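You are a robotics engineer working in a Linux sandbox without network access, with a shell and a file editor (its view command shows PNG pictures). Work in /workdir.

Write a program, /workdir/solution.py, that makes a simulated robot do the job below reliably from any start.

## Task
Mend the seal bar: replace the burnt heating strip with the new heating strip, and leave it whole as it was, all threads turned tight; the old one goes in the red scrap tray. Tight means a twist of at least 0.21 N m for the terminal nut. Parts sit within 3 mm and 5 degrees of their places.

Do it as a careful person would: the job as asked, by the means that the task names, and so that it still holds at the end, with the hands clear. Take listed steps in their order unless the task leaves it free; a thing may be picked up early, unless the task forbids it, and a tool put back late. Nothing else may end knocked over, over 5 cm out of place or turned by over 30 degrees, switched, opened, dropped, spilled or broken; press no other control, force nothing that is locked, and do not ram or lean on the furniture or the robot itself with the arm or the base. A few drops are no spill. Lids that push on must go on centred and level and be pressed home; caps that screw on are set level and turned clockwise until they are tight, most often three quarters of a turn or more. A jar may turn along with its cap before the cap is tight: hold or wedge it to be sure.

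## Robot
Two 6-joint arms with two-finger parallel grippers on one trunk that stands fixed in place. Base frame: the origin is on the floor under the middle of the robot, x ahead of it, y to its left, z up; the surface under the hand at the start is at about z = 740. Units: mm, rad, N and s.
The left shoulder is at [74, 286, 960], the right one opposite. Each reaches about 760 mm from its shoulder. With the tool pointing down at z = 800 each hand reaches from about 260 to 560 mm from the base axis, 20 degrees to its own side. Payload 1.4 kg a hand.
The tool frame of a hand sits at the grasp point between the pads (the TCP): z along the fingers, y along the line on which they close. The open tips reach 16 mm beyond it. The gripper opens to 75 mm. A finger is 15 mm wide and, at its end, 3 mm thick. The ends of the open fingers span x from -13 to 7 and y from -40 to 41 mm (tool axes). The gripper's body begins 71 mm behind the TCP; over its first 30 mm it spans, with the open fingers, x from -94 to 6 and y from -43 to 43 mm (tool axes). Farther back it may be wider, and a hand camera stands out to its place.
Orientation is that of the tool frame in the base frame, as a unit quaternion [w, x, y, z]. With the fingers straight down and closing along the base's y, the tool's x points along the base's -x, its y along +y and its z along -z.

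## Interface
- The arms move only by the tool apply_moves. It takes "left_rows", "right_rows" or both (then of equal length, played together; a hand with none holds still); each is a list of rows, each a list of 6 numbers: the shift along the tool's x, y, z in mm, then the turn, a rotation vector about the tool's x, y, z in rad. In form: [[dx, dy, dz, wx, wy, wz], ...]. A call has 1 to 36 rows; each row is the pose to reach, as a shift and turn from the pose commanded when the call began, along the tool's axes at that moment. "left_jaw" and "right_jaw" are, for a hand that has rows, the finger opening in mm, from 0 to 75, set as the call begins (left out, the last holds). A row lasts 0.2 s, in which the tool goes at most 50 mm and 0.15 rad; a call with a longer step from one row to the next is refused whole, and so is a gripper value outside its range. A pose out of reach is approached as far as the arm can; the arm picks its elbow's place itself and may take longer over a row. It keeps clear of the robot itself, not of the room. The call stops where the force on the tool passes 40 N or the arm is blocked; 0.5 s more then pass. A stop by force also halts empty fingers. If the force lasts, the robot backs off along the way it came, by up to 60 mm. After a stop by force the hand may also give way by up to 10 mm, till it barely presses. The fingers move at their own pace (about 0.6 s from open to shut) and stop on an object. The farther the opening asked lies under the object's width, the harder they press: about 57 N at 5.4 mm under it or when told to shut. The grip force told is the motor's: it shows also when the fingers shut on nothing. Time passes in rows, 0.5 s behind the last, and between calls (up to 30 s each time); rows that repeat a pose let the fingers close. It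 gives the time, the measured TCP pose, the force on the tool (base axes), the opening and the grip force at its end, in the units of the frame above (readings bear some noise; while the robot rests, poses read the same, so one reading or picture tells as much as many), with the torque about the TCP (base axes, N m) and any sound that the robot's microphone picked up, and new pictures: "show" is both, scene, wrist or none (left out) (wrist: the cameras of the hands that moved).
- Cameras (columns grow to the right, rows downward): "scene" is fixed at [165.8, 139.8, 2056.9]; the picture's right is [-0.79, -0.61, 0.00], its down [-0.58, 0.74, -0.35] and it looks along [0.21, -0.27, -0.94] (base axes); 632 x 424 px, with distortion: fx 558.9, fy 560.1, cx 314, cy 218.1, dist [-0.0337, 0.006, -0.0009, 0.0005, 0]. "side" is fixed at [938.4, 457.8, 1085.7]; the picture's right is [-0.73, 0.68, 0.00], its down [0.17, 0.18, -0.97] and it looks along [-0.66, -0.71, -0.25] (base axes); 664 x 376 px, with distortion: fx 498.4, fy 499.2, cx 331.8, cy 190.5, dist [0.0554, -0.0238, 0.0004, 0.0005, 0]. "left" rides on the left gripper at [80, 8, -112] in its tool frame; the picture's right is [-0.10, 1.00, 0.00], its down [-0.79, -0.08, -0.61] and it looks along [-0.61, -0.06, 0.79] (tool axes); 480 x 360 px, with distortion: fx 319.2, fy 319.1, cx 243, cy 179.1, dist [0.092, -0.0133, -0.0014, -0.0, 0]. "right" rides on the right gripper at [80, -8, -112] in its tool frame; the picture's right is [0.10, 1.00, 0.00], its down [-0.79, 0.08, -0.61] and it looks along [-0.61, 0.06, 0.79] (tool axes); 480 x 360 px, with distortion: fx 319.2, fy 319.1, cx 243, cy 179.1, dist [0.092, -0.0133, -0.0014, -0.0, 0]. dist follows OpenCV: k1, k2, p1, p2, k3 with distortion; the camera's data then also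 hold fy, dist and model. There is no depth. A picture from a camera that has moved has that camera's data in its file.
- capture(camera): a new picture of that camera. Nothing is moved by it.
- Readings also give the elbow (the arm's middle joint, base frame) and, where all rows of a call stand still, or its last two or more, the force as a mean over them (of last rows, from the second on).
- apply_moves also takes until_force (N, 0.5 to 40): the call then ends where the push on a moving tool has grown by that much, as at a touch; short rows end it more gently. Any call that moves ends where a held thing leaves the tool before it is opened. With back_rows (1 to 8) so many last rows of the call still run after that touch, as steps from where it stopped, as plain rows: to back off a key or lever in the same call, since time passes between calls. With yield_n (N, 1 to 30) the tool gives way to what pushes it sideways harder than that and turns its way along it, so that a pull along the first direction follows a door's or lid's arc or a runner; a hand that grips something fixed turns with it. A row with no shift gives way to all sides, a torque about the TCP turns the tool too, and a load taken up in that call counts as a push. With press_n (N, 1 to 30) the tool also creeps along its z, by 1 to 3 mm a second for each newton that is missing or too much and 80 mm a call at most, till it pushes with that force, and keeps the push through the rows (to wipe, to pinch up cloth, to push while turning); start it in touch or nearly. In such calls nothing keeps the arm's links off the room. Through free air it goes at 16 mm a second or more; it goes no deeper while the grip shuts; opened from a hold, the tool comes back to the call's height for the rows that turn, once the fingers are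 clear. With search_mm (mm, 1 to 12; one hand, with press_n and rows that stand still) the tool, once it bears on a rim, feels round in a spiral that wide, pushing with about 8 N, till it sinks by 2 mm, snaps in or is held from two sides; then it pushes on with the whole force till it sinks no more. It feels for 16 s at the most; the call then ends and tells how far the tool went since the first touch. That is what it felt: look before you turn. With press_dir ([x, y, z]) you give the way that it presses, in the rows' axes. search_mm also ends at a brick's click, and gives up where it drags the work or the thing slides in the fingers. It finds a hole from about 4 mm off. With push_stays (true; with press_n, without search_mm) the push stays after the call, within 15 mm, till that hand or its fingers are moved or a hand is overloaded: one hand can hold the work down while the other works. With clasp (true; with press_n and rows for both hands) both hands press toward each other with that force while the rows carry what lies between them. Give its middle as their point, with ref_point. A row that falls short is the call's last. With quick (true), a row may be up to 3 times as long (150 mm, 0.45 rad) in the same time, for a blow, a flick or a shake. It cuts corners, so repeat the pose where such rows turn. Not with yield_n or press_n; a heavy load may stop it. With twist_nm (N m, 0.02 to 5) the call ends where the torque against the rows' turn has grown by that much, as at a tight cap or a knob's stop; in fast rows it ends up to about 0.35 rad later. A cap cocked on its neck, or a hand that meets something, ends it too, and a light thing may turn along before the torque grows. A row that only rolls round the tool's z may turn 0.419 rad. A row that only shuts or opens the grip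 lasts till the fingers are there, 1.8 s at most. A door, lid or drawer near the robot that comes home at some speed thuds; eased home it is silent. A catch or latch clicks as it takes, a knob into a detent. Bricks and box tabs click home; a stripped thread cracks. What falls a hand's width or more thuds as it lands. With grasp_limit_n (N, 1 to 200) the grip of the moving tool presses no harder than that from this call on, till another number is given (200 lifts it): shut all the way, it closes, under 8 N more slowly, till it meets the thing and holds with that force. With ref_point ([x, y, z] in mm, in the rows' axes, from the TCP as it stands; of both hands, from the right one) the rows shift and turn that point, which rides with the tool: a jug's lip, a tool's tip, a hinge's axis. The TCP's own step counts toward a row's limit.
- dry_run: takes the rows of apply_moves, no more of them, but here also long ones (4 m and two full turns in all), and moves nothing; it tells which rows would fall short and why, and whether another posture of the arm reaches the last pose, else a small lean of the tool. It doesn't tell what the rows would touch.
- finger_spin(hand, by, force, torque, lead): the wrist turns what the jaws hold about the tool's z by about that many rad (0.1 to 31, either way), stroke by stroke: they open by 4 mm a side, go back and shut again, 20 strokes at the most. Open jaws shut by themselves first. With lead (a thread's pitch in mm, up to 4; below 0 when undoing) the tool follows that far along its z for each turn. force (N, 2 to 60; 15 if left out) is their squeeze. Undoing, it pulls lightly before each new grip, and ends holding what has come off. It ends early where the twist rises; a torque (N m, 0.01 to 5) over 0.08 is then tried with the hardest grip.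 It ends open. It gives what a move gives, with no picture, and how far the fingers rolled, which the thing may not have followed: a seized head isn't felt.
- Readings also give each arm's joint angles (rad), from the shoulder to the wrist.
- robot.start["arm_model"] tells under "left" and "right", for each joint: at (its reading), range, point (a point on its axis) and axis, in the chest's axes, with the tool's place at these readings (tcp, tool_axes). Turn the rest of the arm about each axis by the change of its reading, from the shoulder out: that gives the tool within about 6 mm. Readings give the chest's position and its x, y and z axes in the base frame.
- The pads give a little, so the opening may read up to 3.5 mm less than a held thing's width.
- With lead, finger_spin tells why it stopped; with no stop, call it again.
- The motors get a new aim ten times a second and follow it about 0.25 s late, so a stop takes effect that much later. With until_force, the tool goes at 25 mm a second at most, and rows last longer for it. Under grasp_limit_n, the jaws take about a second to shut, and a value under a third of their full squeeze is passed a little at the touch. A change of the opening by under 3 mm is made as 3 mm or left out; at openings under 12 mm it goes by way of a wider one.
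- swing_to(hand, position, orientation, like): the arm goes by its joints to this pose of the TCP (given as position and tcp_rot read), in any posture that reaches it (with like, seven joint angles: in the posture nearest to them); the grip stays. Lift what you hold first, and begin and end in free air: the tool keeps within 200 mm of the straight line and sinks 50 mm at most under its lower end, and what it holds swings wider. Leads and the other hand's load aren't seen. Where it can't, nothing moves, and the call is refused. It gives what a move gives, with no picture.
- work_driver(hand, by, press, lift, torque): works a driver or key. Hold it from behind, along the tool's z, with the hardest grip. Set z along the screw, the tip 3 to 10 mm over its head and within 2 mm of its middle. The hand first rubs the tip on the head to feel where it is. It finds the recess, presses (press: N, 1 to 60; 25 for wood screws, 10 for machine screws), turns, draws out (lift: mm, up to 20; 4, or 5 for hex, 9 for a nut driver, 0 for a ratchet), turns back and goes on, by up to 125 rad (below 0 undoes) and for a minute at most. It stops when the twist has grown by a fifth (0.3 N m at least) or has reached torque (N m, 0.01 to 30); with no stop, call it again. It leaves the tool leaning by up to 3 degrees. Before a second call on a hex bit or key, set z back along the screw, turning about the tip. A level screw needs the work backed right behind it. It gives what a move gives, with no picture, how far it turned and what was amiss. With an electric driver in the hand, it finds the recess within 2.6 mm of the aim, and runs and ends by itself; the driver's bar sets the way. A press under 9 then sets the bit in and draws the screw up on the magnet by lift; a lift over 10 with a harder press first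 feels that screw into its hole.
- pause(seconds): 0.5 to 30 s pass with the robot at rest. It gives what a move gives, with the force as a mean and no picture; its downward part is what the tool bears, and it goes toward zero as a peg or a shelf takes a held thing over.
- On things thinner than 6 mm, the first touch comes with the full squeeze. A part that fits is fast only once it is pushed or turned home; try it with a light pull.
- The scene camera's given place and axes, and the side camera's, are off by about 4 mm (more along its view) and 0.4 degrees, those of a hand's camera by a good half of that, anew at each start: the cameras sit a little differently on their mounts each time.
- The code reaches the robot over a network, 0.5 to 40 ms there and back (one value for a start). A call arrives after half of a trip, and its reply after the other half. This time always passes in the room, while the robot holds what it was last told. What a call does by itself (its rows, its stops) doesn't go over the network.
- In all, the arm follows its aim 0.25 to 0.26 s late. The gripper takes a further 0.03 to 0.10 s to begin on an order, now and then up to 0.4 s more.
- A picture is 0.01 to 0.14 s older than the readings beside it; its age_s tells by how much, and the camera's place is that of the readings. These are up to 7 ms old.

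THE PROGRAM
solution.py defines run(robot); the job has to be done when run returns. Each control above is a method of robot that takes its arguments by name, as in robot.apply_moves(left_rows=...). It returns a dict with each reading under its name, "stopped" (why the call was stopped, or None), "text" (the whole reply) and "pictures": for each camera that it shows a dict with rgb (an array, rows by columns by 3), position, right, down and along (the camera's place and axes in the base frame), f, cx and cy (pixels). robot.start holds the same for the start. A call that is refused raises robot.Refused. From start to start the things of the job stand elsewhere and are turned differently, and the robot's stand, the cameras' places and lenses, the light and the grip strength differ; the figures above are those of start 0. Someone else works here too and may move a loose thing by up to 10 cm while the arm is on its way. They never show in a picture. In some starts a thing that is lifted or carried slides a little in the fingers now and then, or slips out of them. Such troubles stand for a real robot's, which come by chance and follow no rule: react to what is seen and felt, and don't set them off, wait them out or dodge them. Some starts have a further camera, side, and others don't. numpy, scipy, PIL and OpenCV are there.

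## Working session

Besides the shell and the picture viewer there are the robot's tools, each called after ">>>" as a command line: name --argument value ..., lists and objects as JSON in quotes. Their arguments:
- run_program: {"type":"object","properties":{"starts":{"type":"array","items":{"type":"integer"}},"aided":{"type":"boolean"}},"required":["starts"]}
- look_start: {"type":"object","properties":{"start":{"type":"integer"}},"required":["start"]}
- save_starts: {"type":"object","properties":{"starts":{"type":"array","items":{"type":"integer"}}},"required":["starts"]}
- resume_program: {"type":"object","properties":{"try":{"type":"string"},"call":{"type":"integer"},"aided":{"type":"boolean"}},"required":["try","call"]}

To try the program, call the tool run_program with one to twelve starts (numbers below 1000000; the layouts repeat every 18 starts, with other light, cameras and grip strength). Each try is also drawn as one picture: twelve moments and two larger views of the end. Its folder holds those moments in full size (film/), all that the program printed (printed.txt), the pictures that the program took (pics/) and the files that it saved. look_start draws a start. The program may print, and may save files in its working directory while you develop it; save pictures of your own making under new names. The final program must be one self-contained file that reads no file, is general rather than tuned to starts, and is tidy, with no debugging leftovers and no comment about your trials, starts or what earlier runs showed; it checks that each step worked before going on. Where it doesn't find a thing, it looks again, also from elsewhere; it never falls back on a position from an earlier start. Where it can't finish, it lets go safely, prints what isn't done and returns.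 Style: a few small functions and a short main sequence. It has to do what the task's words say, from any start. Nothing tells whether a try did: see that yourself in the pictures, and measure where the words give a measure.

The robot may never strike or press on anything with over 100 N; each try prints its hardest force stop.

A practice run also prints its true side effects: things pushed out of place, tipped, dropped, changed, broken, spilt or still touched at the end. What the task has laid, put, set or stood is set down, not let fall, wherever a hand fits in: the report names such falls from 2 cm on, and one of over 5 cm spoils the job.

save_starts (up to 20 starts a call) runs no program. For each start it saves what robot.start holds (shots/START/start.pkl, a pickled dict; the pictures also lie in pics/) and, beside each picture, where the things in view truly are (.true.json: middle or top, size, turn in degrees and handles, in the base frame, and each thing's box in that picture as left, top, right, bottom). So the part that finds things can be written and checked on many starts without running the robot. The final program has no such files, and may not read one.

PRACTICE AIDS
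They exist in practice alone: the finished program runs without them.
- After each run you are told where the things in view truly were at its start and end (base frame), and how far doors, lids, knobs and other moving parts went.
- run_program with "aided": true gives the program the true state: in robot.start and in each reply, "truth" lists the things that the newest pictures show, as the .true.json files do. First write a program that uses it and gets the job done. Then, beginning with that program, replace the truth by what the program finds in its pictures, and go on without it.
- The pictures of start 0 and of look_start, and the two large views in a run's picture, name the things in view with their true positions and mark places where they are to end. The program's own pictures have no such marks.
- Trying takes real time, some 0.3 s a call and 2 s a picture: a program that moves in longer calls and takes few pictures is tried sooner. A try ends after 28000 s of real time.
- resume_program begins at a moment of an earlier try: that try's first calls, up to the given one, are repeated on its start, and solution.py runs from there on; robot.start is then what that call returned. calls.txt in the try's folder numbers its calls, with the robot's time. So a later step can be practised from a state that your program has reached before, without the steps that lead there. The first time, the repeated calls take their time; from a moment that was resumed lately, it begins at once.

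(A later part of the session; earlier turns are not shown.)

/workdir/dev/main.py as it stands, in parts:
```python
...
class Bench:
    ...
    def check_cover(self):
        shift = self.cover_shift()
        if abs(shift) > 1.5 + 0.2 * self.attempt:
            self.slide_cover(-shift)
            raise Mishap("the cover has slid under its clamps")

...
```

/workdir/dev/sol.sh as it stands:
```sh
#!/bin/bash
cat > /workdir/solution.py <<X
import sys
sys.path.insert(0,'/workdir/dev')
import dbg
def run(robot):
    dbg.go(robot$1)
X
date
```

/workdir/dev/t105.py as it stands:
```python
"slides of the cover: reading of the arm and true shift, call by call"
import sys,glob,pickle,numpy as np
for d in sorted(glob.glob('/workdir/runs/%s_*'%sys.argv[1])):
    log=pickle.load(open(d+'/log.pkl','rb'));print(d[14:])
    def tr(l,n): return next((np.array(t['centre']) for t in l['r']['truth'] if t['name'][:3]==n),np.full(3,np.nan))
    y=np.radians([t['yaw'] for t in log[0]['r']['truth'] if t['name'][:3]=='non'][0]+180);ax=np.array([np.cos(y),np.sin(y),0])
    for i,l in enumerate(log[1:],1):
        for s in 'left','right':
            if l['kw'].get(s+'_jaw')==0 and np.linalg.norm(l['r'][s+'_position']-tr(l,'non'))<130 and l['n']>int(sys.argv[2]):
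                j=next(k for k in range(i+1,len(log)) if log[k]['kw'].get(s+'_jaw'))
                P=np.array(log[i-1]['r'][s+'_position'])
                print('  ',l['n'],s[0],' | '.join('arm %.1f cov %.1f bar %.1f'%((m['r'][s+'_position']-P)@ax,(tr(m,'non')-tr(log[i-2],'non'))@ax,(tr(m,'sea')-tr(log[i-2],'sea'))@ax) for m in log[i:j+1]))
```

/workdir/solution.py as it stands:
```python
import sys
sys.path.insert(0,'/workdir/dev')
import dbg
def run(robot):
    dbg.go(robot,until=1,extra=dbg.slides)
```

>>> run_program --starts '[3996,4001,4002,4006,4008]' --aided true

```text
start 3996: the program ran to its end; ended at 148 s after 100 calls; force stops 0; side effects: none; picture: runs/077_start3996/film.png
truly, at the start (base frame, mm): new heating strip middle [526.0, -239.0, 756.0], turned -132.0 degrees; non-stick cover middle [439.0, -206.0, 775.0], turned -135.0 degrees; end clamp middle [546.0, -99.0, 787.0], turned -135.0 degrees; end clamp middle [333.0, -312.0, 787.0], turned 45.0 degrees; terminal nut middle [551.0, -94.0, 802.0], turned -135.0 degrees; terminal nut middle [327.0, -318.0, 802.0], turned -135.0 degrees; scrap top [377.0, -72.0, 744.0], turned -139.0 degrees; seal bar middle [439.0, -206.0, 775.0], turned -135.0 degrees; red scrap tray middle [377.0, -72.0, 752.0], turned -139.0 degrees; strip rest middle [544.0, -256.0, 747.0], turned -132.0 degrees; figure six type block middle [81.0, -503.0, 761.0], turned -135.0 degrees; figure eight type block middle [128.0, -549.0, 761.0], turned -135.0 degrees; leaflet middle [582.0, -495.0, 873.0], turned -142.0 degrees; figure seven type block middle [175.0, -596.0, 761.0], turned -135.0 degrees; type tray middle [87.0, -544.0, 746.0], turned -135.0 degrees; slash type block middle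 [46.0, -538.0, 761.0], turned -135.0 degrees
truly, at the end (base frame, mm): new heating strip middle [526.0, -239.0, 756.0], turned -132.0 degrees; non-stick cover middle [438.0, -206.0, 775.0], turned -135.0 degrees; end clamp middle [545.0, -100.0, 787.0], turned -135.0 degrees; end clamp middle [332.0, -312.0, 787.0], turned 45.0 degrees; terminal nut middle [550.0, -94.0, 802.0], turned -135.0 degrees; terminal nut middle [327.0, -318.0, 802.0], turned -135.0 degrees; burnt heating strip middle [439.0, -206.0, 778.0], turned -135.0 degrees; scrap top [377.0, -72.0, 744.0], turned -139.0 degrees; seal bar middle [439.0, -206.0, 775.0], turned -135.0 degrees; red scrap tray middle [377.0, -72.0, 752.0], turned -139.0 degrees; strip rest middle [544.0, -256.0, 747.0], turned -132.0 degrees; figure six type block middle [81.0, -503.0, 761.0], turned -135.0 degrees; figure eight type block middle [128.0, -549.0, 761.0], turned -135.0 degrees; leaflet middle [582.0, -495.0, 873.0], turned -142.0 degrees; type tray middle [87.0, -544.0, 746.0], turned -135.0 degrees; figure seven type block middle [175.0, -596.0, 761.0], turned -135.0 degrees

start 4001: the program ran to its end; ended at 141 s after 92 calls; force stops 0; side effects: none; picture: runs/077_start4001/film.png
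truly, at the start (base frame, mm): new heating strip middle [436.0, 104.0, 756.0], turned -92.0 degrees; non-stick cover middle [356.0, 115.0, 775.0], turned -90.0 degrees; end clamp middle [356.0, 265.0, 787.0], turned -90.0 degrees; end clamp middle [356.0, -35.0, 787.0], turned 90.0 degrees; terminal nut middle [356.0, 273.0, 802.0], turned -90.0 degrees; terminal nut middle [356.0, -43.0, 802.0], turned -90.0 degrees; scrap top [238.0, -4.0, 744.0], turned -79.0 degrees; slash type block middle [313.0, -398.0, 761.0], turned -90.0 degrees; figure six type block middle [313.0, -348.0, 761.0], turned -90.0 degrees; slash type block middle [247.0, -398.0, 761.0], turned -90.0 degrees; dash type block middle [247.0, -348.0, 761.0], turned -90.0 degrees; figure two type block middle [379.0, -398.0, 761.0], turned -90.0 degrees; figure eight type block middle [379.0, -348.0, 761.0], turned -90.0 degrees; type tray middle [346.0, -373.0, 746.0], turned -90.0 degrees; figure four type block middle [445.0, -398.0, 761.0], turned -90.0 degrees; figure seven type block middle [445.0, -348.0, 761.0], turned -90.0 degrees
truly, at the end (base frame, mm): new heating strip middle [436.0, 104.0, 756.0], turned -92.0 degrees; non-stick cover middle [355.0, 115.0, 775.0], turned -90.0 degrees; end clamp middle [356.0, 265.0, 787.0], turned -90.0 degrees; end clamp middle [355.0, -36.0, 787.0], turned 90.0 degrees; terminal nut middle [356.0, 273.0, 802.0], turned -90.0 degrees; terminal nut middle [355.0, -43.0, 802.0], turned -90.0 degrees; burnt heating strip middle [356.0, 115.0, 778.0], turned -90.0 degrees; scrap top [238.0, -4.0, 744.0], turned -79.0 degrees; red scrap tray middle [238.0, -4.0, 752.0], turned -79.0 degrees; seal bar middle [356.0, 115.0, 775.0], turned -90.0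 degrees; strip rest middle [461.0, 104.0, 747.0], turned -92.0 degrees; figure six type block middle [313.0, -348.0, 761.0], turned -90.0 degrees; dash type block middle [247.0, -348.0, 761.0], turned -90.0 degrees; figure eight type block middle [379.0, -348.0, 761.0], turned -90.0 degrees; type tray middle [346.0, -373.0, 746.0], turned -90.0 degrees; figure seven type block middle [445.0, -348.0, 761.0], turned -90.0 degrees

start 4002: the program ran to its end; ended at 146 s after 96 calls; force stops 0; side effects: none; picture: runs/077_start4002/film.png
truly, at the start (base frame, mm): new heating strip middle [537.0, -245.0, 756.0], turned -132.0 degrees; non-stick cover middle [510.0, -135.0, 775.0], turned -135.0 degrees; end clamp middle [616.0, -29.0, 787.0], turned -135.0 degrees; end clamp middle [403.0, -242.0, 787.0], turned 45.0 degrees; terminal nut middle [622.0, -23.0, 802.0], turned -135.0 degrees; terminal nut middle [398.0, -247.0, 802.0], turned -135.0 degrees; scrap top [457.0, 7.0, 744.0], turned -137.0 degrees; seal bar middle [510.0, -135.0, 775.0], turned -135.0 degrees; strip rest middle [556.0, -261.0, 747.0], turned -132.0 degrees; red scrap tray middle [457.0, 7.0, 752.0], turned -137.0 degrees; figure six type block middle [152.0, -432.0, 761.0], turned -135.0 degrees; dash type block middle [105.0, -385.0, 761.0], turned -135.0 degrees; figure eight type block middle [199.0, -479.0, 761.0], turned -135.0 degrees; type tray middle [158.0, -473.0, 746.0], turned -135.0 degrees; figure seven type block middle [245.0, -525.0, 761.0], turned -135.0 degrees; slash type block middle [117.0, -467.0, 761.0], turned -135.0 degrees
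truly, at the end (base frame, mm): new heating strip middle [537.0, -245.0, 756.0], turned -132.0 degrees; non-stick cover middle [509.0, -136.0, 775.0], turned -135.0 degrees; end clamp middle [616.0, -29.0, 787.0], turned -135.0 degrees; end clamp middle [403.0, -242.0, 787.0], turned 45.0 degrees; terminal nut middle [621.0, -24.0, 802.0], turned -135.0 degrees; terminal nut middle [397.0, -247.0, 802.0], turned -135.0 degrees; burnt heating strip middle [509.0, -135.0, 778.0], turned -135.0 degrees; scrap top [457.0, 7.0, 744.0], turned -137.0 degrees; seal bar middle [509.0, -135.0, 775.0], turned -135.0 degrees; strip rest middle [556.0, -261.0, 747.0], turned -132.0 degrees; red scrap tray middle [457.0, 7.0, 752.0], turned -137.0 degrees; figure six type block middle [152.0, -432.0, 761.0], turned -135.0 degrees; dash type block middle [105.0, -385.0, 761.0], turned -135.0 degrees; figure eight type block middle [199.0, -479.0, 761.0], turned -135.0 degrees; type tray middle [158.0, -473.0, 746.0], turned -135.0 degrees; figure seven type block middle [245.0, -525.0, 761.0], turned -135.0 degrees

start 4006: the program ran to its end; ended at 135 s after 90 calls; force stops 0; side effects: none; picture: runs/077_start4006/film.png
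truly, at the start (base frame, mm): new heating strip middle [484.0, 61.0, 756.0], turned -90.0 degrees; non-stick cover middle [406.0, -35.0, 775.0], turned -90.0 degrees; end clamp middle [406.0, 115.0, 787.0], turned -90.0 degrees; end clamp middle [406.0, -185.0, 787.0], turned 90.0 degrees; terminal nut middle [406.0, 123.0, 802.0], turned -90.0 degrees; terminal nut middle [406.0, -193.0, 802.0], turned -90.0 degrees; scrap top [296.0, -76.0, 744.0], turned -90.0 degrees; dash type block middle [297.0, -498.0, 761.0], turned -90.0 degrees; figure six type block middle [363.0, -498.0, 761.0], turned -90.0 degrees; slash type block middle [297.0, -548.0, 761.0], turned -90.0 degrees; slash type block middle [363.0, -548.0, 761.0], turned -90.0 degrees; figure eight type block middle [429.0, -498.0, 761.0], turned -90.0 degrees; type tray middle [396.0, -523.0, 746.0], turned -90.0 degrees; frame nut middle [266.0, -635.0, 748.0], turned 90.0 degrees; figure seven type block middle [495.0, -498.0, 761.0], turned -90.0 degrees; seal bar middle [406.0, -35.0, 775.0], turned -90.0 degrees
truly, at the end (base frame, mm): new heating strip middle [484.0, 61.0, 756.0], turned -90.0 degrees; non-stick cover middle [406.0, -37.0, 775.0], turned -90.0 degrees; end clamp middle [405.0, 115.0, 787.0], turned -90.0 degrees; end clamp middle [406.0, -186.0, 787.0], turned 90.0 degrees; terminal nut middle [405.0, 123.0, 802.0], turned -90.0 degrees; terminal nut middle [406.0, -193.0, 802.0], turned -90.0 degrees; burnt heating strip middle [406.0, -35.0, 778.0], turned -90.0 degrees; scrap top [296.0, -76.0, 744.0], turned -90.0 degrees; seal bar middle [406.0, -35.0, 775.0], turned -90.0 degrees; red scrap tray middle [296.0, -76.0, 752.0], turned -90.0 degrees; strip rest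 middle [509.0, 61.0, 747.0], turned -90.0 degrees; dash type block middle [297.0, -498.0, 761.0], turned -90.0 degrees; slash type block middle [297.0, -548.0, 761.0], turned -90.0 degrees; frame nut middle [266.0, -635.0, 748.0], turned 90.0 degrees; figure six type block middle [363.0, -498.0, 761.0], turned -90.0 degrees; slash type block middle [363.0, -548.0, 761.0], turned -90.0 degrees

start 4008: the program ran to its end; ended at 136 s after 93 calls; force stops 0; side effects: none; picture: runs/077_start4008/film.png
truly, at the start (base frame, mm): new heating strip middle [603.0, 47.0, 756.0], turned -78.0 degrees; non-stick cover middle [506.0, -35.0, 775.0], turned -90.0 degrees; end clamp middle [506.0, 115.0, 787.0], turned -90.0 degrees; end clamp middle [506.0, -185.0, 787.0], turned 90.0 degrees; terminal nut middle [506.0, 123.0, 802.0], turned -90.0 degrees; terminal nut middle [506.0, -193.0, 802.0], turned -90.0 degrees; scrap top [370.0, -81.0, 744.0], turned -90.0 degrees; dash type block middle [397.0, -498.0, 761.0], turned -90.0 degrees; slash type block middle [397.0, -548.0, 761.0], turned -90.0 degrees; figure six type block middle [463.0, -498.0, 761.0], turned -90.0 degrees; slash type block middle [463.0, -548.0, 761.0], turned -90.0 degrees; frame nut middle [366.0, -635.0, 748.0], turned 90.0 degrees; type tray middle [496.0, -523.0, 746.0], turned -90.0 degrees; figure eight type block middle [529.0, -498.0, 761.0], turned -90.0 degrees; figure two type block middle [529.0, -548.0, 761.0], turned -90.0 degrees; vacuum packer lid middle [25.0, 775.0, 1170.0], turned to 55.0 degrees (shut 0.0, open 55.0)
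truly, at the end (base frame, mm): new heating strip middle [603.0, 47.0, 756.0], turned -78.0 degrees; non-stick cover middle [506.0, -37.0, 775.0], turned -90.0 degrees; end clamp middle [506.0, 115.0, 787.0], turned -90.0 degrees; end clamp middle [506.0, -186.0, 787.0], turned 90.0 degrees; terminal nut middle [506.0, 123.0, 802.0], turned -90.0 degrees; terminal nut middle [506.0, -193.0, 802.0], turned -90.0 degrees; burnt heating strip middle [506.0, -35.0, 778.0], turned -90.0 degrees; scrap top [370.0, -81.0, 744.0], turned -90.0 degrees; seal bar middle [506.0, -35.0, 775.0], turned -90.0 degrees; red scrap tray middle [370.0, -81.0, 752.0], turned -90.0 degrees; strip rest middle [628.0, 52.0, 747.0], turned -78.0 degrees; leaflet middle [841.0, -29.0, 873.0], turned -92.0 degrees
truly, parts that move: vacuum packer lid turns from 0 (shut) to 55 (open) degrees: 55 at the start, 55 to 55 on the way, 55 at the end
```

```bash
cd /workdir && for d in runs/077_*; do echo $d; grep -h "SHIFT\|MISHAP\|Error" $d/dbg.txt; done | cut -c1-120; sed -i "s/for m in log\[i:j+1\]))/for m in log[i:j+1] if m['call']!='capture'))/; s/ bar %.1f'%/ b%.0f'%/" dev/t105.py; python dev/t105.py 077 0
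```

```text
runs/077_start3996
  SHIFT 14 0.1 true [0. 0. 0.] left cam [119.7 205.7 176.9]
  SHIFT 39 1.5 true [ 2.1 -0.7  0. ] right cam [-161.5  198.2  176.1]
  SHIFT 58 0.1 true [ 0.7 -0.7  0. ] right cam [-161.3  197.   177.5]
  SHIFT 79 -2.2 true [-2.1 -0.7 -0. ] right cam [-161.1  198.5  176.5]
  SHIFT 100 -1.0 true [-0.7  0.7 -0. ] right cam [-160.4  197.7  175.5]
runs/077_start4001
  SHIFT 14 -0.6 true [0. 0. 0.] left cam [-167.3 -170.   203.4]
  SHIFT 39 2.3 true [2. 1. 0.] right cam [ 149.1 -175.3  203.5]
  SHIFT 54 0.6 true [-0.  1.  0.] right cam [ 149.5 -174.   202.8]
  SHIFT 75 -1.6 true [-2.  0. -0.] right cam [ 150.1 -173.8  203.4]
  SHIFT 92 0.1 true [ 0. -1. -0.] right cam [ 150.9 -176.2  202.7]
runs/077_start4002
  SHIFT 14 0.1 true [0. 0. 0.] left cam [-72.1 206.8 178.7]
  SHIFT 39 2.5 true [ 1.4 -0.  -0. ] right cam [-207.   186.2  177.9]
  SHIFT 60 -1.2 true [-1.4  0.   0. ] right cam [-208.4  189.1  178.3]
  SHIFT 81 -1.3 true [-2.1 -0.7 -0. ] right cam [-207.   186.9  180.3]
  SHIFT 96 -0.0 true [-0.7 -0.7 -0. ] right cam [-206.6  187.4  179. ]
runs/077_start4006
  SHIFT 14 -0.6 true [0. 0. 0.] left cam [-114.8 -204.7  177.6]
  SHIFT 35 1.4 true [ 2. -1.  0.] left cam [-115.2 -205.6  179. ]
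  SHIFT 52 0.4 true [ 1. -1.  0.] left cam [-115.1 -204.8  179.9]
  SHIFT 69 -2.8 true [-2.  0.  0.] left cam [-116.  -204.8  180. ]
  SHIFT 90 1.1 true [ 2. -0. -0.] left cam [-117.5 -205.5  178.6]
runs/077_start4008
  SHIFT 14 -0.2 true [0. 0. 0.] right cam [ -81.  -202.8  173.8]
  SHIFT 36 1.7 true [2. 0. 0.] right cam [ -82.3 -204.2  178.8]
  SHIFT 57 1.8 true [2. 0. 0.] right cam [ -82.1 -204.8  177.5]
  SHIFT 72 -0.7 true [0. 0. 0.] right cam [ -82.3 -203.5  176.9]
  SHIFT 93 1.1 true [2. 0. 0.] right cam [ -81.7 -203.8  178.3]
077_start3996
   24 r arm -0.1 cov 0.0 b0 | arm 2.4 cov 1.4 b0 | arm 3.2 cov 2.1 b0 | arm 3.7 cov 2.8 b0 | arm 4.2 cov 2.8 b1 | arm 4.0 cov 2.8 b1 | arm 4.4 cov 2.8 b1
   45 r arm -0.2 cov 0.0 b0 | arm -0.3 cov 0.0 b0 | arm -3.4 cov -3.5 b0 | arm -1.3 cov -2.1 b0 | arm -0.9 cov -1.4 b0 | arm -1.1 cov -1.4 b0
   64 r arm 0.1 cov -0.7 b0 | arm -1.3 cov -2.1 b0 | arm -3.3 cov -3.5 b-1 | arm -3.5 cov -3.5 b-1 | arm -3.7 cov -3.5 b-1 | arm -3.5 cov -3.5 b-1 | arm -3.8 cov -3.5 b-1
   85 r arm -0.7 cov 0.0 b0 | arm 1.5 cov 1.4 b0 | arm 3.0 cov 2.8 b0 | arm 3.5 cov 3.5 b0 | arm 0.7 cov 1.4 b0 | arm 0.5 cov 1.4 b0 | arm -0.1 cov 1.4 b0
077_start4001
   24 r arm -0.1 cov 0.0 b0 | arm -2.2 cov -1.0 b0 | arm -3.8 cov -2.0 b0 | arm -4.2 cov -3.0 b-1 | arm -4.6 cov -3.0 b-1 | arm -4.2 cov -3.0 b-1 | arm -6.9 cov -3.0 b-1
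   45 r arm -0.6 cov 0.0 b0 | arm 2.1 cov 2.0 b0 | arm 2.3 cov 2.0 b0 | arm 1.1 cov 2.0 b0
   60 r arm -0.0 cov -0.0 b0 | arm 2.2 cov 2.0 b0 | arm 2.4 cov 2.0 b0 | arm 2.5 cov 2.0 b0 | arm 3.0 cov 3.0 b1 | arm 2.8 cov 3.0 b1 | arm 5.4 cov 3.0 b1
   81 r arm 0.3 cov -0.0 b0 | arm -0.7 cov -0.0 b0 | arm -1.7 cov -1.0 b0 | arm -1.9 cov -2.0 b0 | arm -3.4 cov -2.0 b0
077_start4002
   24 r arm 0.3 cov 0.0 b0 | arm 3.0 cov 1.4 b0 | arm 3.3 cov 1.4 b0 | arm 3.5 cov 1.4 b0 | arm 3.5 cov 2.1 b0 | arm 3.3 cov 2.1 b0 | arm 3.8 cov 1.4 b0
   45 r arm 0.1 cov 0.7 b0 | arm -1.1 cov 0.7 b0 | arm -4.3 cov -2.8 b0 | arm -4.0 cov -2.8 b0 | arm -3.5 cov -2.8 b0 | arm -3.5 cov -2.8 b0 | arm -4.0 cov -2.8 b0
   66 r arm -0.1 cov 0.0 b0 | arm -1.5 cov -0.7 b0 | arm -2.0 cov -1.4 b-1 | arm -2.5 cov -1.4 b-1 | arm -2.8 cov -1.4 b-1 | arm -2.5 cov -1.4 b-1 | arm -2.8 cov -1.4 b-1
   87 r arm 0.2 cov 0.0 b0 | arm 2.1 cov 1.4 b0 | arm 2.1 cov 1.4 b0 | arm 2.1 cov 1.4 b0
077_start4006
   20 l arm -0.3 cov -0.0 b0 | arm -3.4 cov -1.0 b0 | arm -4.7 cov -2.0 b0 | arm -5.0 cov -2.0 b0 | arm -5.1 cov -2.0 b0 | arm -4.8 cov -2.0 b0 | arm -7.2 cov -2.0 b0
   41 l arm 0.2 cov 0.0 b0 | arm 1.5 cov 0.0 b0 | arm 1.7 cov 1.0 b0 | arm 1.7 cov 1.0 b0 | arm 2.0 cov 1.0 b0
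   58 l arm 0.1 cov 0.0 b0 | arm 1.7 cov 1.0 b0 | arm 3.5 cov 3.0 b0 | arm 3.5 cov 3.0 b0 | arm 5.7 cov 3.0 b0
   75 l arm 1.0 cov 0.0 b0 | arm -1.8 cov -1.0 b0 | arm -5.1 cov -4.0 b0 | arm -4.3 cov -4.0 b0 | arm -3.1 cov -4.0 b0 | arm -3.2 cov -4.0 b0 | arm -1.8 cov -4.0 b0
077_start4008
   21 r arm 0.1 cov 0.0 b0 | arm -1.2 cov -1.0 b0 | arm -3.2 cov -2.0 b0 | arm -3.6 cov -2.0 b0 | arm -3.6 cov -2.0 b0 | arm -3.1 cov -2.0 b0 | arm -5.6 cov -2.0 b0
   42 r arm 0.2 cov 0.0 b0 | arm 2.3 cov 0.0 b0 | arm 5.9 cov 3.0 b0 | arm 2.7 cov 3.0 b0 | arm -0.8 cov 0.0 b0 | arm -0.7 cov 0.0 b0 | arm -3.0 cov 0.0 b0
   63 r arm 0.5 cov 0.0 b0 | arm 3.1 cov 2.0 b0 | arm 3.2 cov 2.0 b0 | arm 2.8 cov 2.0 b0
   78 r arm -0.2 cov -0.0 b0 | arm -1.8 cov -0.0 b0 | arm -3.0 cov -0.0 b0 | arm -3.3 cov -0.0 b0 | arm -6.1 cov -2.0 b0 | arm -6.3 cov -2.0 b0 | arm -9.3 cov -2.0 b0
```

```bash
cd /workdir && sed -i 's/if abs(shift) > 1.5 + 0.2 \* self.attempt/if abs(shift) > 1.5 + 0.1 * self.attempt/' dev/main.py && for d in runs/075_*; do echo "$d $(wc -l < $d/calls.txt): $(tr '\n' ';' < $d/printed.txt)"; done; ls runs/075_start70010 runs/075_start70010/pics | tr '\n' ' ' | cut -c1-3000; cat dev/t85.py
```

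```text
runs/075_start70000 513: the cover is not midway between the studs;the clamp has turned under the nut;
runs/075_start70001 504: the clamp has turned under the nut;
runs/075_start70002 449: 
runs/075_start70003 480: 
runs/075_start70004 546: the terminal nut is not seen at its place;the clamp has turned under the nut;
runs/075_start70005 501: stopped in row 6 (right hand): the held thing left the tool; the commanded pose is now the measured one;stopped in row 6 (right hand): the held thing left the tool; the commanded pose is now the measured one;
runs/075_start70006 496: the cover is not midway between the studs;
runs/075_start70007 527: the clamp has turned under the nut;
runs/075_start70008 538: the end clamp is not seen at its place;
runs/075_start70009 454: 
runs/075_start70010 659: the clamp has turned under the nut;the fingers missed the nut;the clamp has turned under the nut;the clamp has turned under the nut;the fingers missed the nut;
runs/075_start70011 441: 
runs/075_start70010: calls.txt film film.png pics printed.txt solution.py  runs/075_start70010/pics: 000_left.json 000_left.png 000_right.json 000_right.png 000_scene.json 000_scene.png 000_side.json 000_side.png 004_scene.json 004_scene.png 007_scene.json 007_scene.png 010_scene.json 010_scene.png 014_left.json 014_left.png 017_left.json 017_left.png 019_left.json 019_left.png 022_left.json 022_left.png 024_left.json 024_left.png 085_left.json 085_left.png 089_left.json 089_left.png 091_left.json 091_left.png 095_left.json 095_left.png 098_left.json 098_left.png 104_left.json 104_left.png 110_right.json 110_right.png 112_right.json 112_right.png 114_right.json 114_right.png 117_right.json 117_right.png 119_right.json 119_right.png 165_right.json 165_right.png 167_right.json 167_right.png 169_right.json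 169_right.png 173_right.json 173_right.png 176_right.json 176_right.png 182_right.json 182_right.png 185_right.json 185_right.png 187_right.json 187_right.png 191_right.json 191_right.png 195_right.json 195_right.png 200_right.json 200_right.png 203_right.json 203_right.png 205_right.json 205_right.png 209_right.json 209_right.png 213_right.json 213_right.png 218_right.json 218_right.png 221_right.json 221_right.png 223_right.json 223_right.png 227_right.json 227_right.png 230_right.json 230_right.png 236_right.json 236_right.png 239_right.json 239_right.png 241_right.json 241_right.png 245_right.json 245_right.png 248_right.json 248_right.png 253_right.json 253_right.png 256_scene.json 256_scene.png 259_right.json 259_right.png 261_right.json 261_right.png 265_right.json 265_right.png 267_right.json 267_right.png 269_right.json 269_right.png 276_right.json 276_right.png 279_right.json 279_right.png 282_right.json 282_right.png 284_right.json 284_right.png 286_right.json 286_right.png 290_right.json 290_right.png 292_right.json 292_right.png 294_right.json 294_right.png 300_right.json 300_right.png 301_right.json 301_right.png 303_right.json 303_right.png 306_right.json 306_right.png 309_right.json 309_right.png 311_right.json 311_right.png 313_right.json 313_right.png 317_right.json 317_right.png 319_right.json 319_right.png 321_right.json 321_right.png 338_right.json 338_right.png 341_right.json 341_right.png 344_right.json 344_right.png 346_right.json 346_right.png 351_right.json 351_right.png 353_right.json 353_right.png 355_right.json 355_right.png 364_right.json 364_right.png 367_right.json 367_right.png 372_left.json 372_left.png 374_left.json 374_left.png 379_left.json 379_left.png 381_left.json 381_left.png 383_left.json 383_left.png 387_left.json 387_left.png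 388_left.json 388_left.png 391_left.json 391_left.png 393_left.json 393_left.png 395_left.json 395_left.png 397_left.json 397_left.png 399_left.json 399_left.png 452_left.json 452_left.png 455_left.json 455_left.png 457_left.json 457_left.png 459_left.json 459_left.png 461_left.json 461_left.png 467_left.json 467_left.png 472_right.json 472_right.png 474_right.json 474_right.png 479
"first against last scene picture of each run"
import sys,glob,cv2,numpy as np,os
tiles=[]
for d in sorted(glob.glob(f'/workdir/runs/{sys.argv[1]}_*')):
    fs=sorted(glob.glob(d+'/film/*.png')+glob.glob(d+'/film/*.jpg'))
    fs=[f for f in fs if cv2.imread(f).shape==cv2.imread(fs[0]).shape]
    a,b=cv2.imread(fs[0],0),cv2.imread(fs[min(11,len(fs)-1)],0)
    im=cv2.resize(np.dstack([a,a,b]),(480,int(480*a.shape[0]/a.shape[1])),interpolation=cv2.INTER_AREA)
    cv2.putText(im,os.path.basename(d),(5,15),0,.5,(0,255,255),1);tiles.append(im)
h=max(t.shape[0] for t in tiles);tiles=[np.pad(t,((0,h-t.shape[0]),(0,0),(0,0))) for t in tiles]
while len(tiles)%4: tiles.append(tiles[0]*0)
cv2.imwrite('/workdir/view/ends.jpg',np.vstack([np.hstack(tiles[i:i+4]) for i in range(0,len(tiles),4)]))
```

```bash
cd /workdir && python - <<'E'
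import glob,cv2,numpy as np,os
fs=[f for f in sorted(glob.glob('runs/075_start70010/pics/*.png')) if int(os.path.basename(f)[:3])>=399]
t=[]
for f in fs:
    im=cv2.imread(f)[60:240,150:350];im=(255*(im/255)**.7).astype(np.uint8);cv2.putText(im,os.path.basename(f)[:5],(3,14),0,.5,(0,255,255),1);t.append(im)
while len(t)%7: t.append(t[0]*0)
cv2.imwrite('view/a.jpg',np.vstack([np.hstack(t[i:i+7]) for i in range(0,len(t),7)]))
E
python dev/t85.py 075
```

```text
(no output)
```

View /workdir/view/a.jpg

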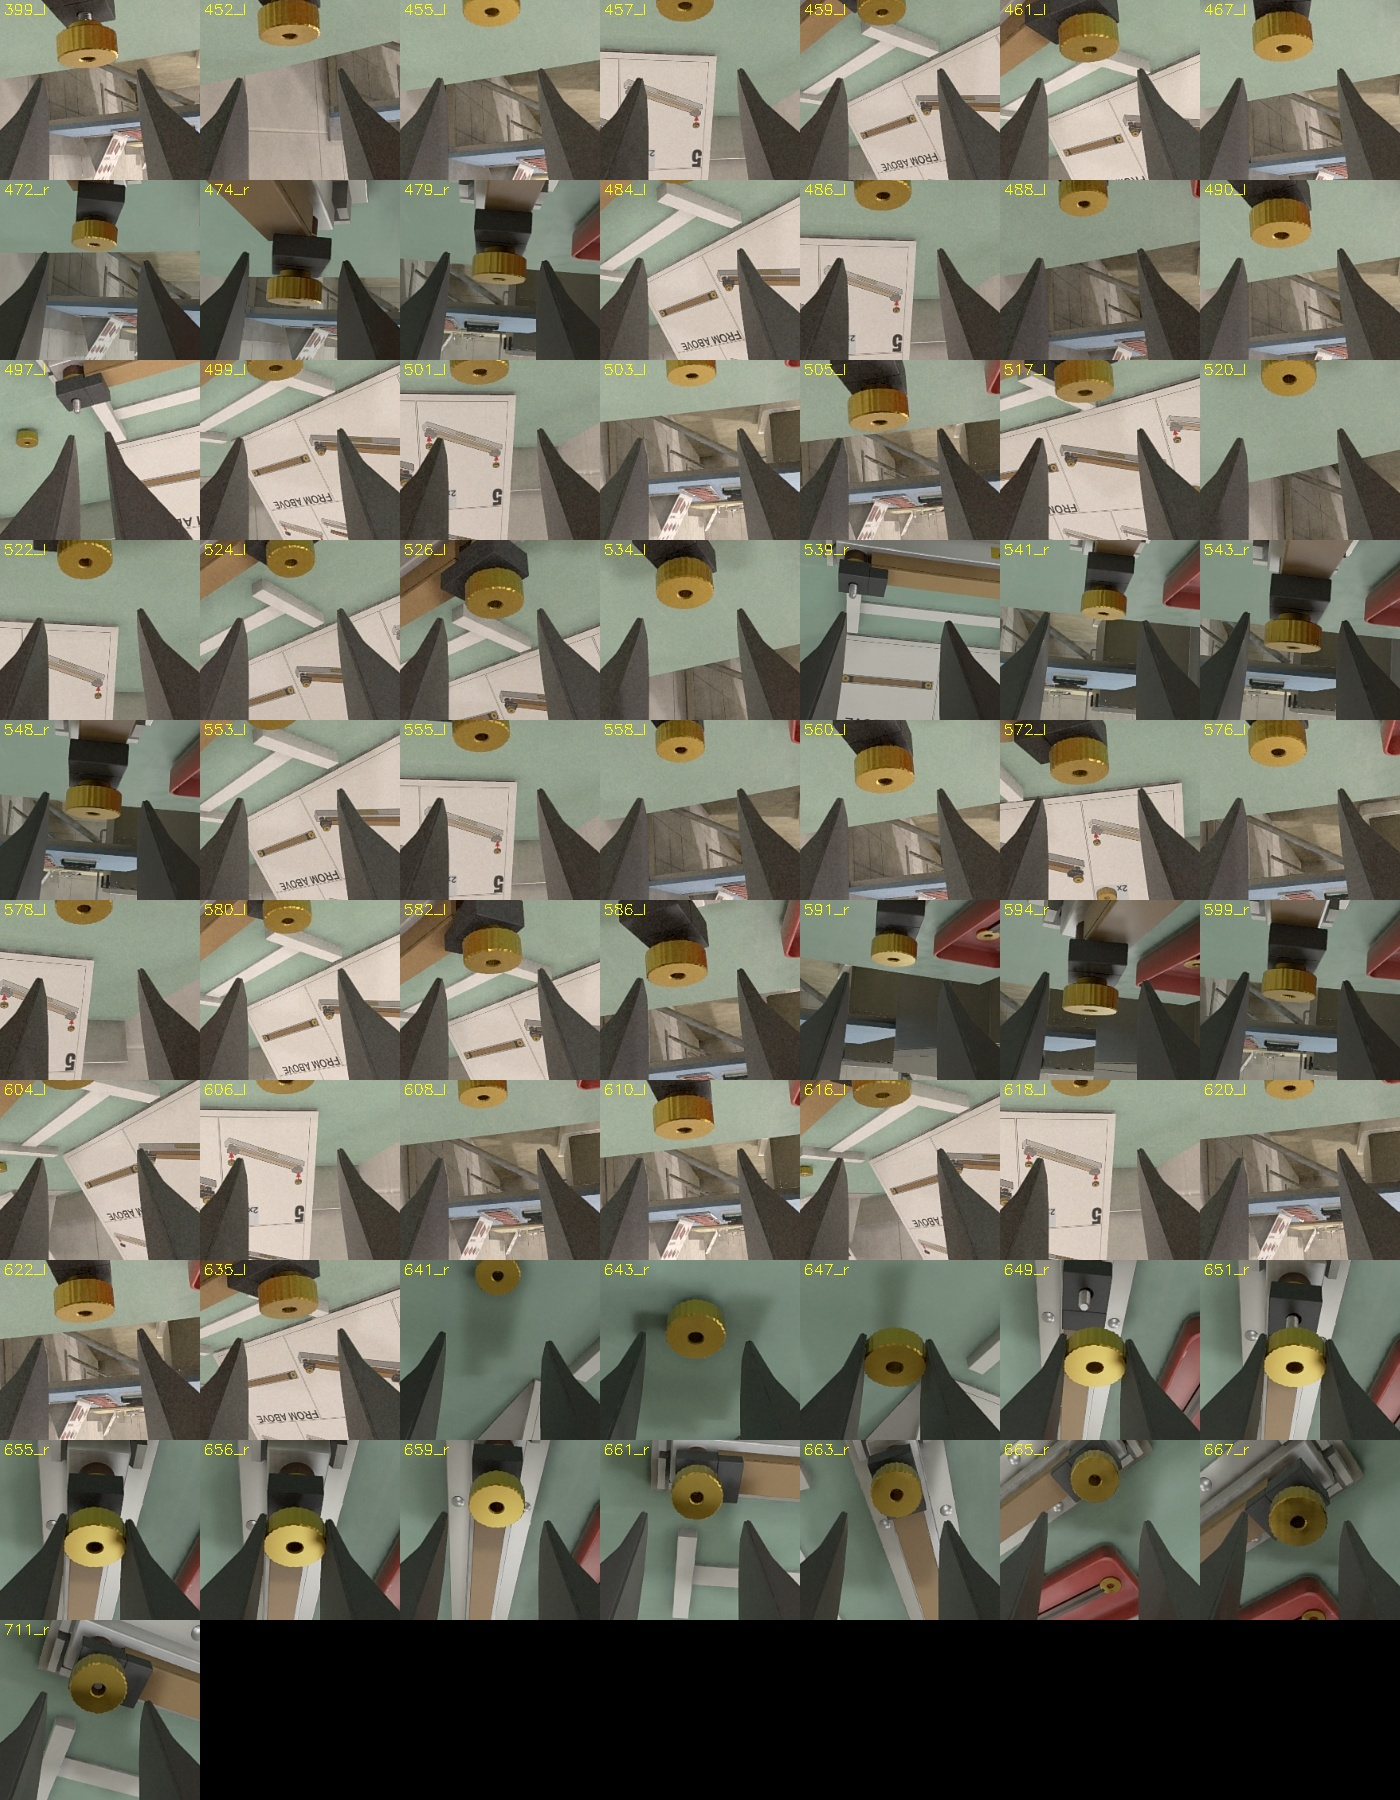

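View /workdir/view/ends.jpg

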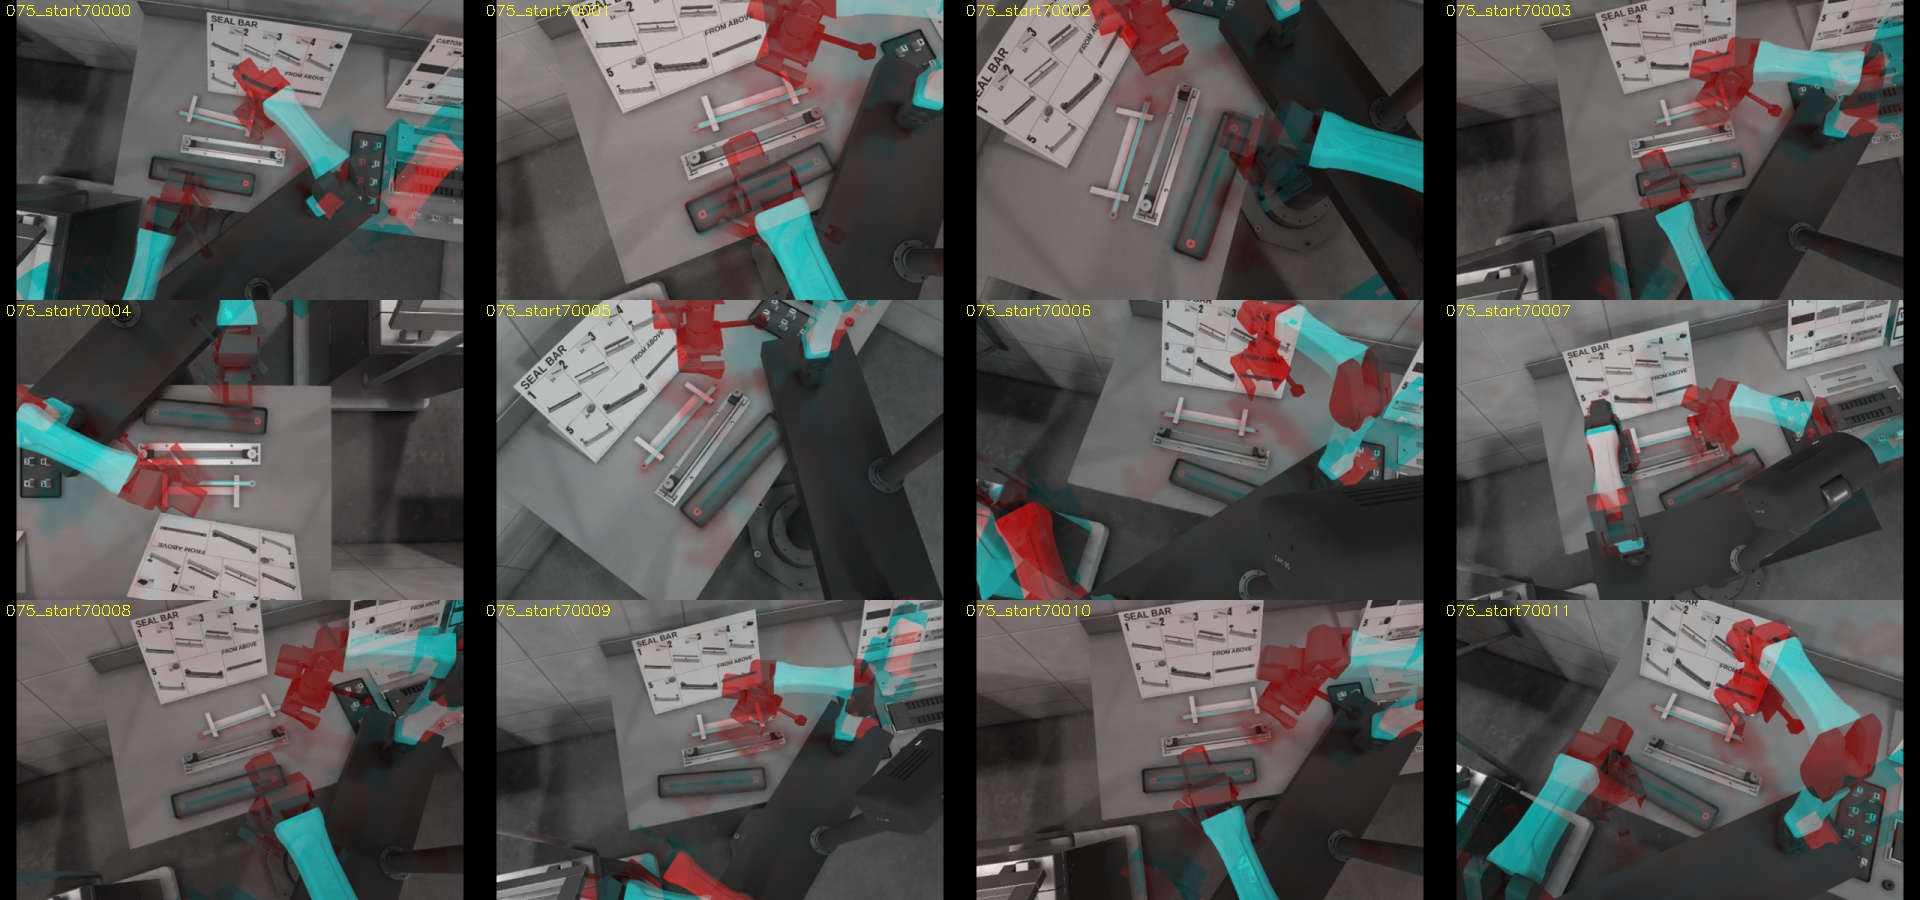

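```bash
cd /workdir/dev && ./sol.sh
```

```text
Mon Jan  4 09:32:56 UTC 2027
```

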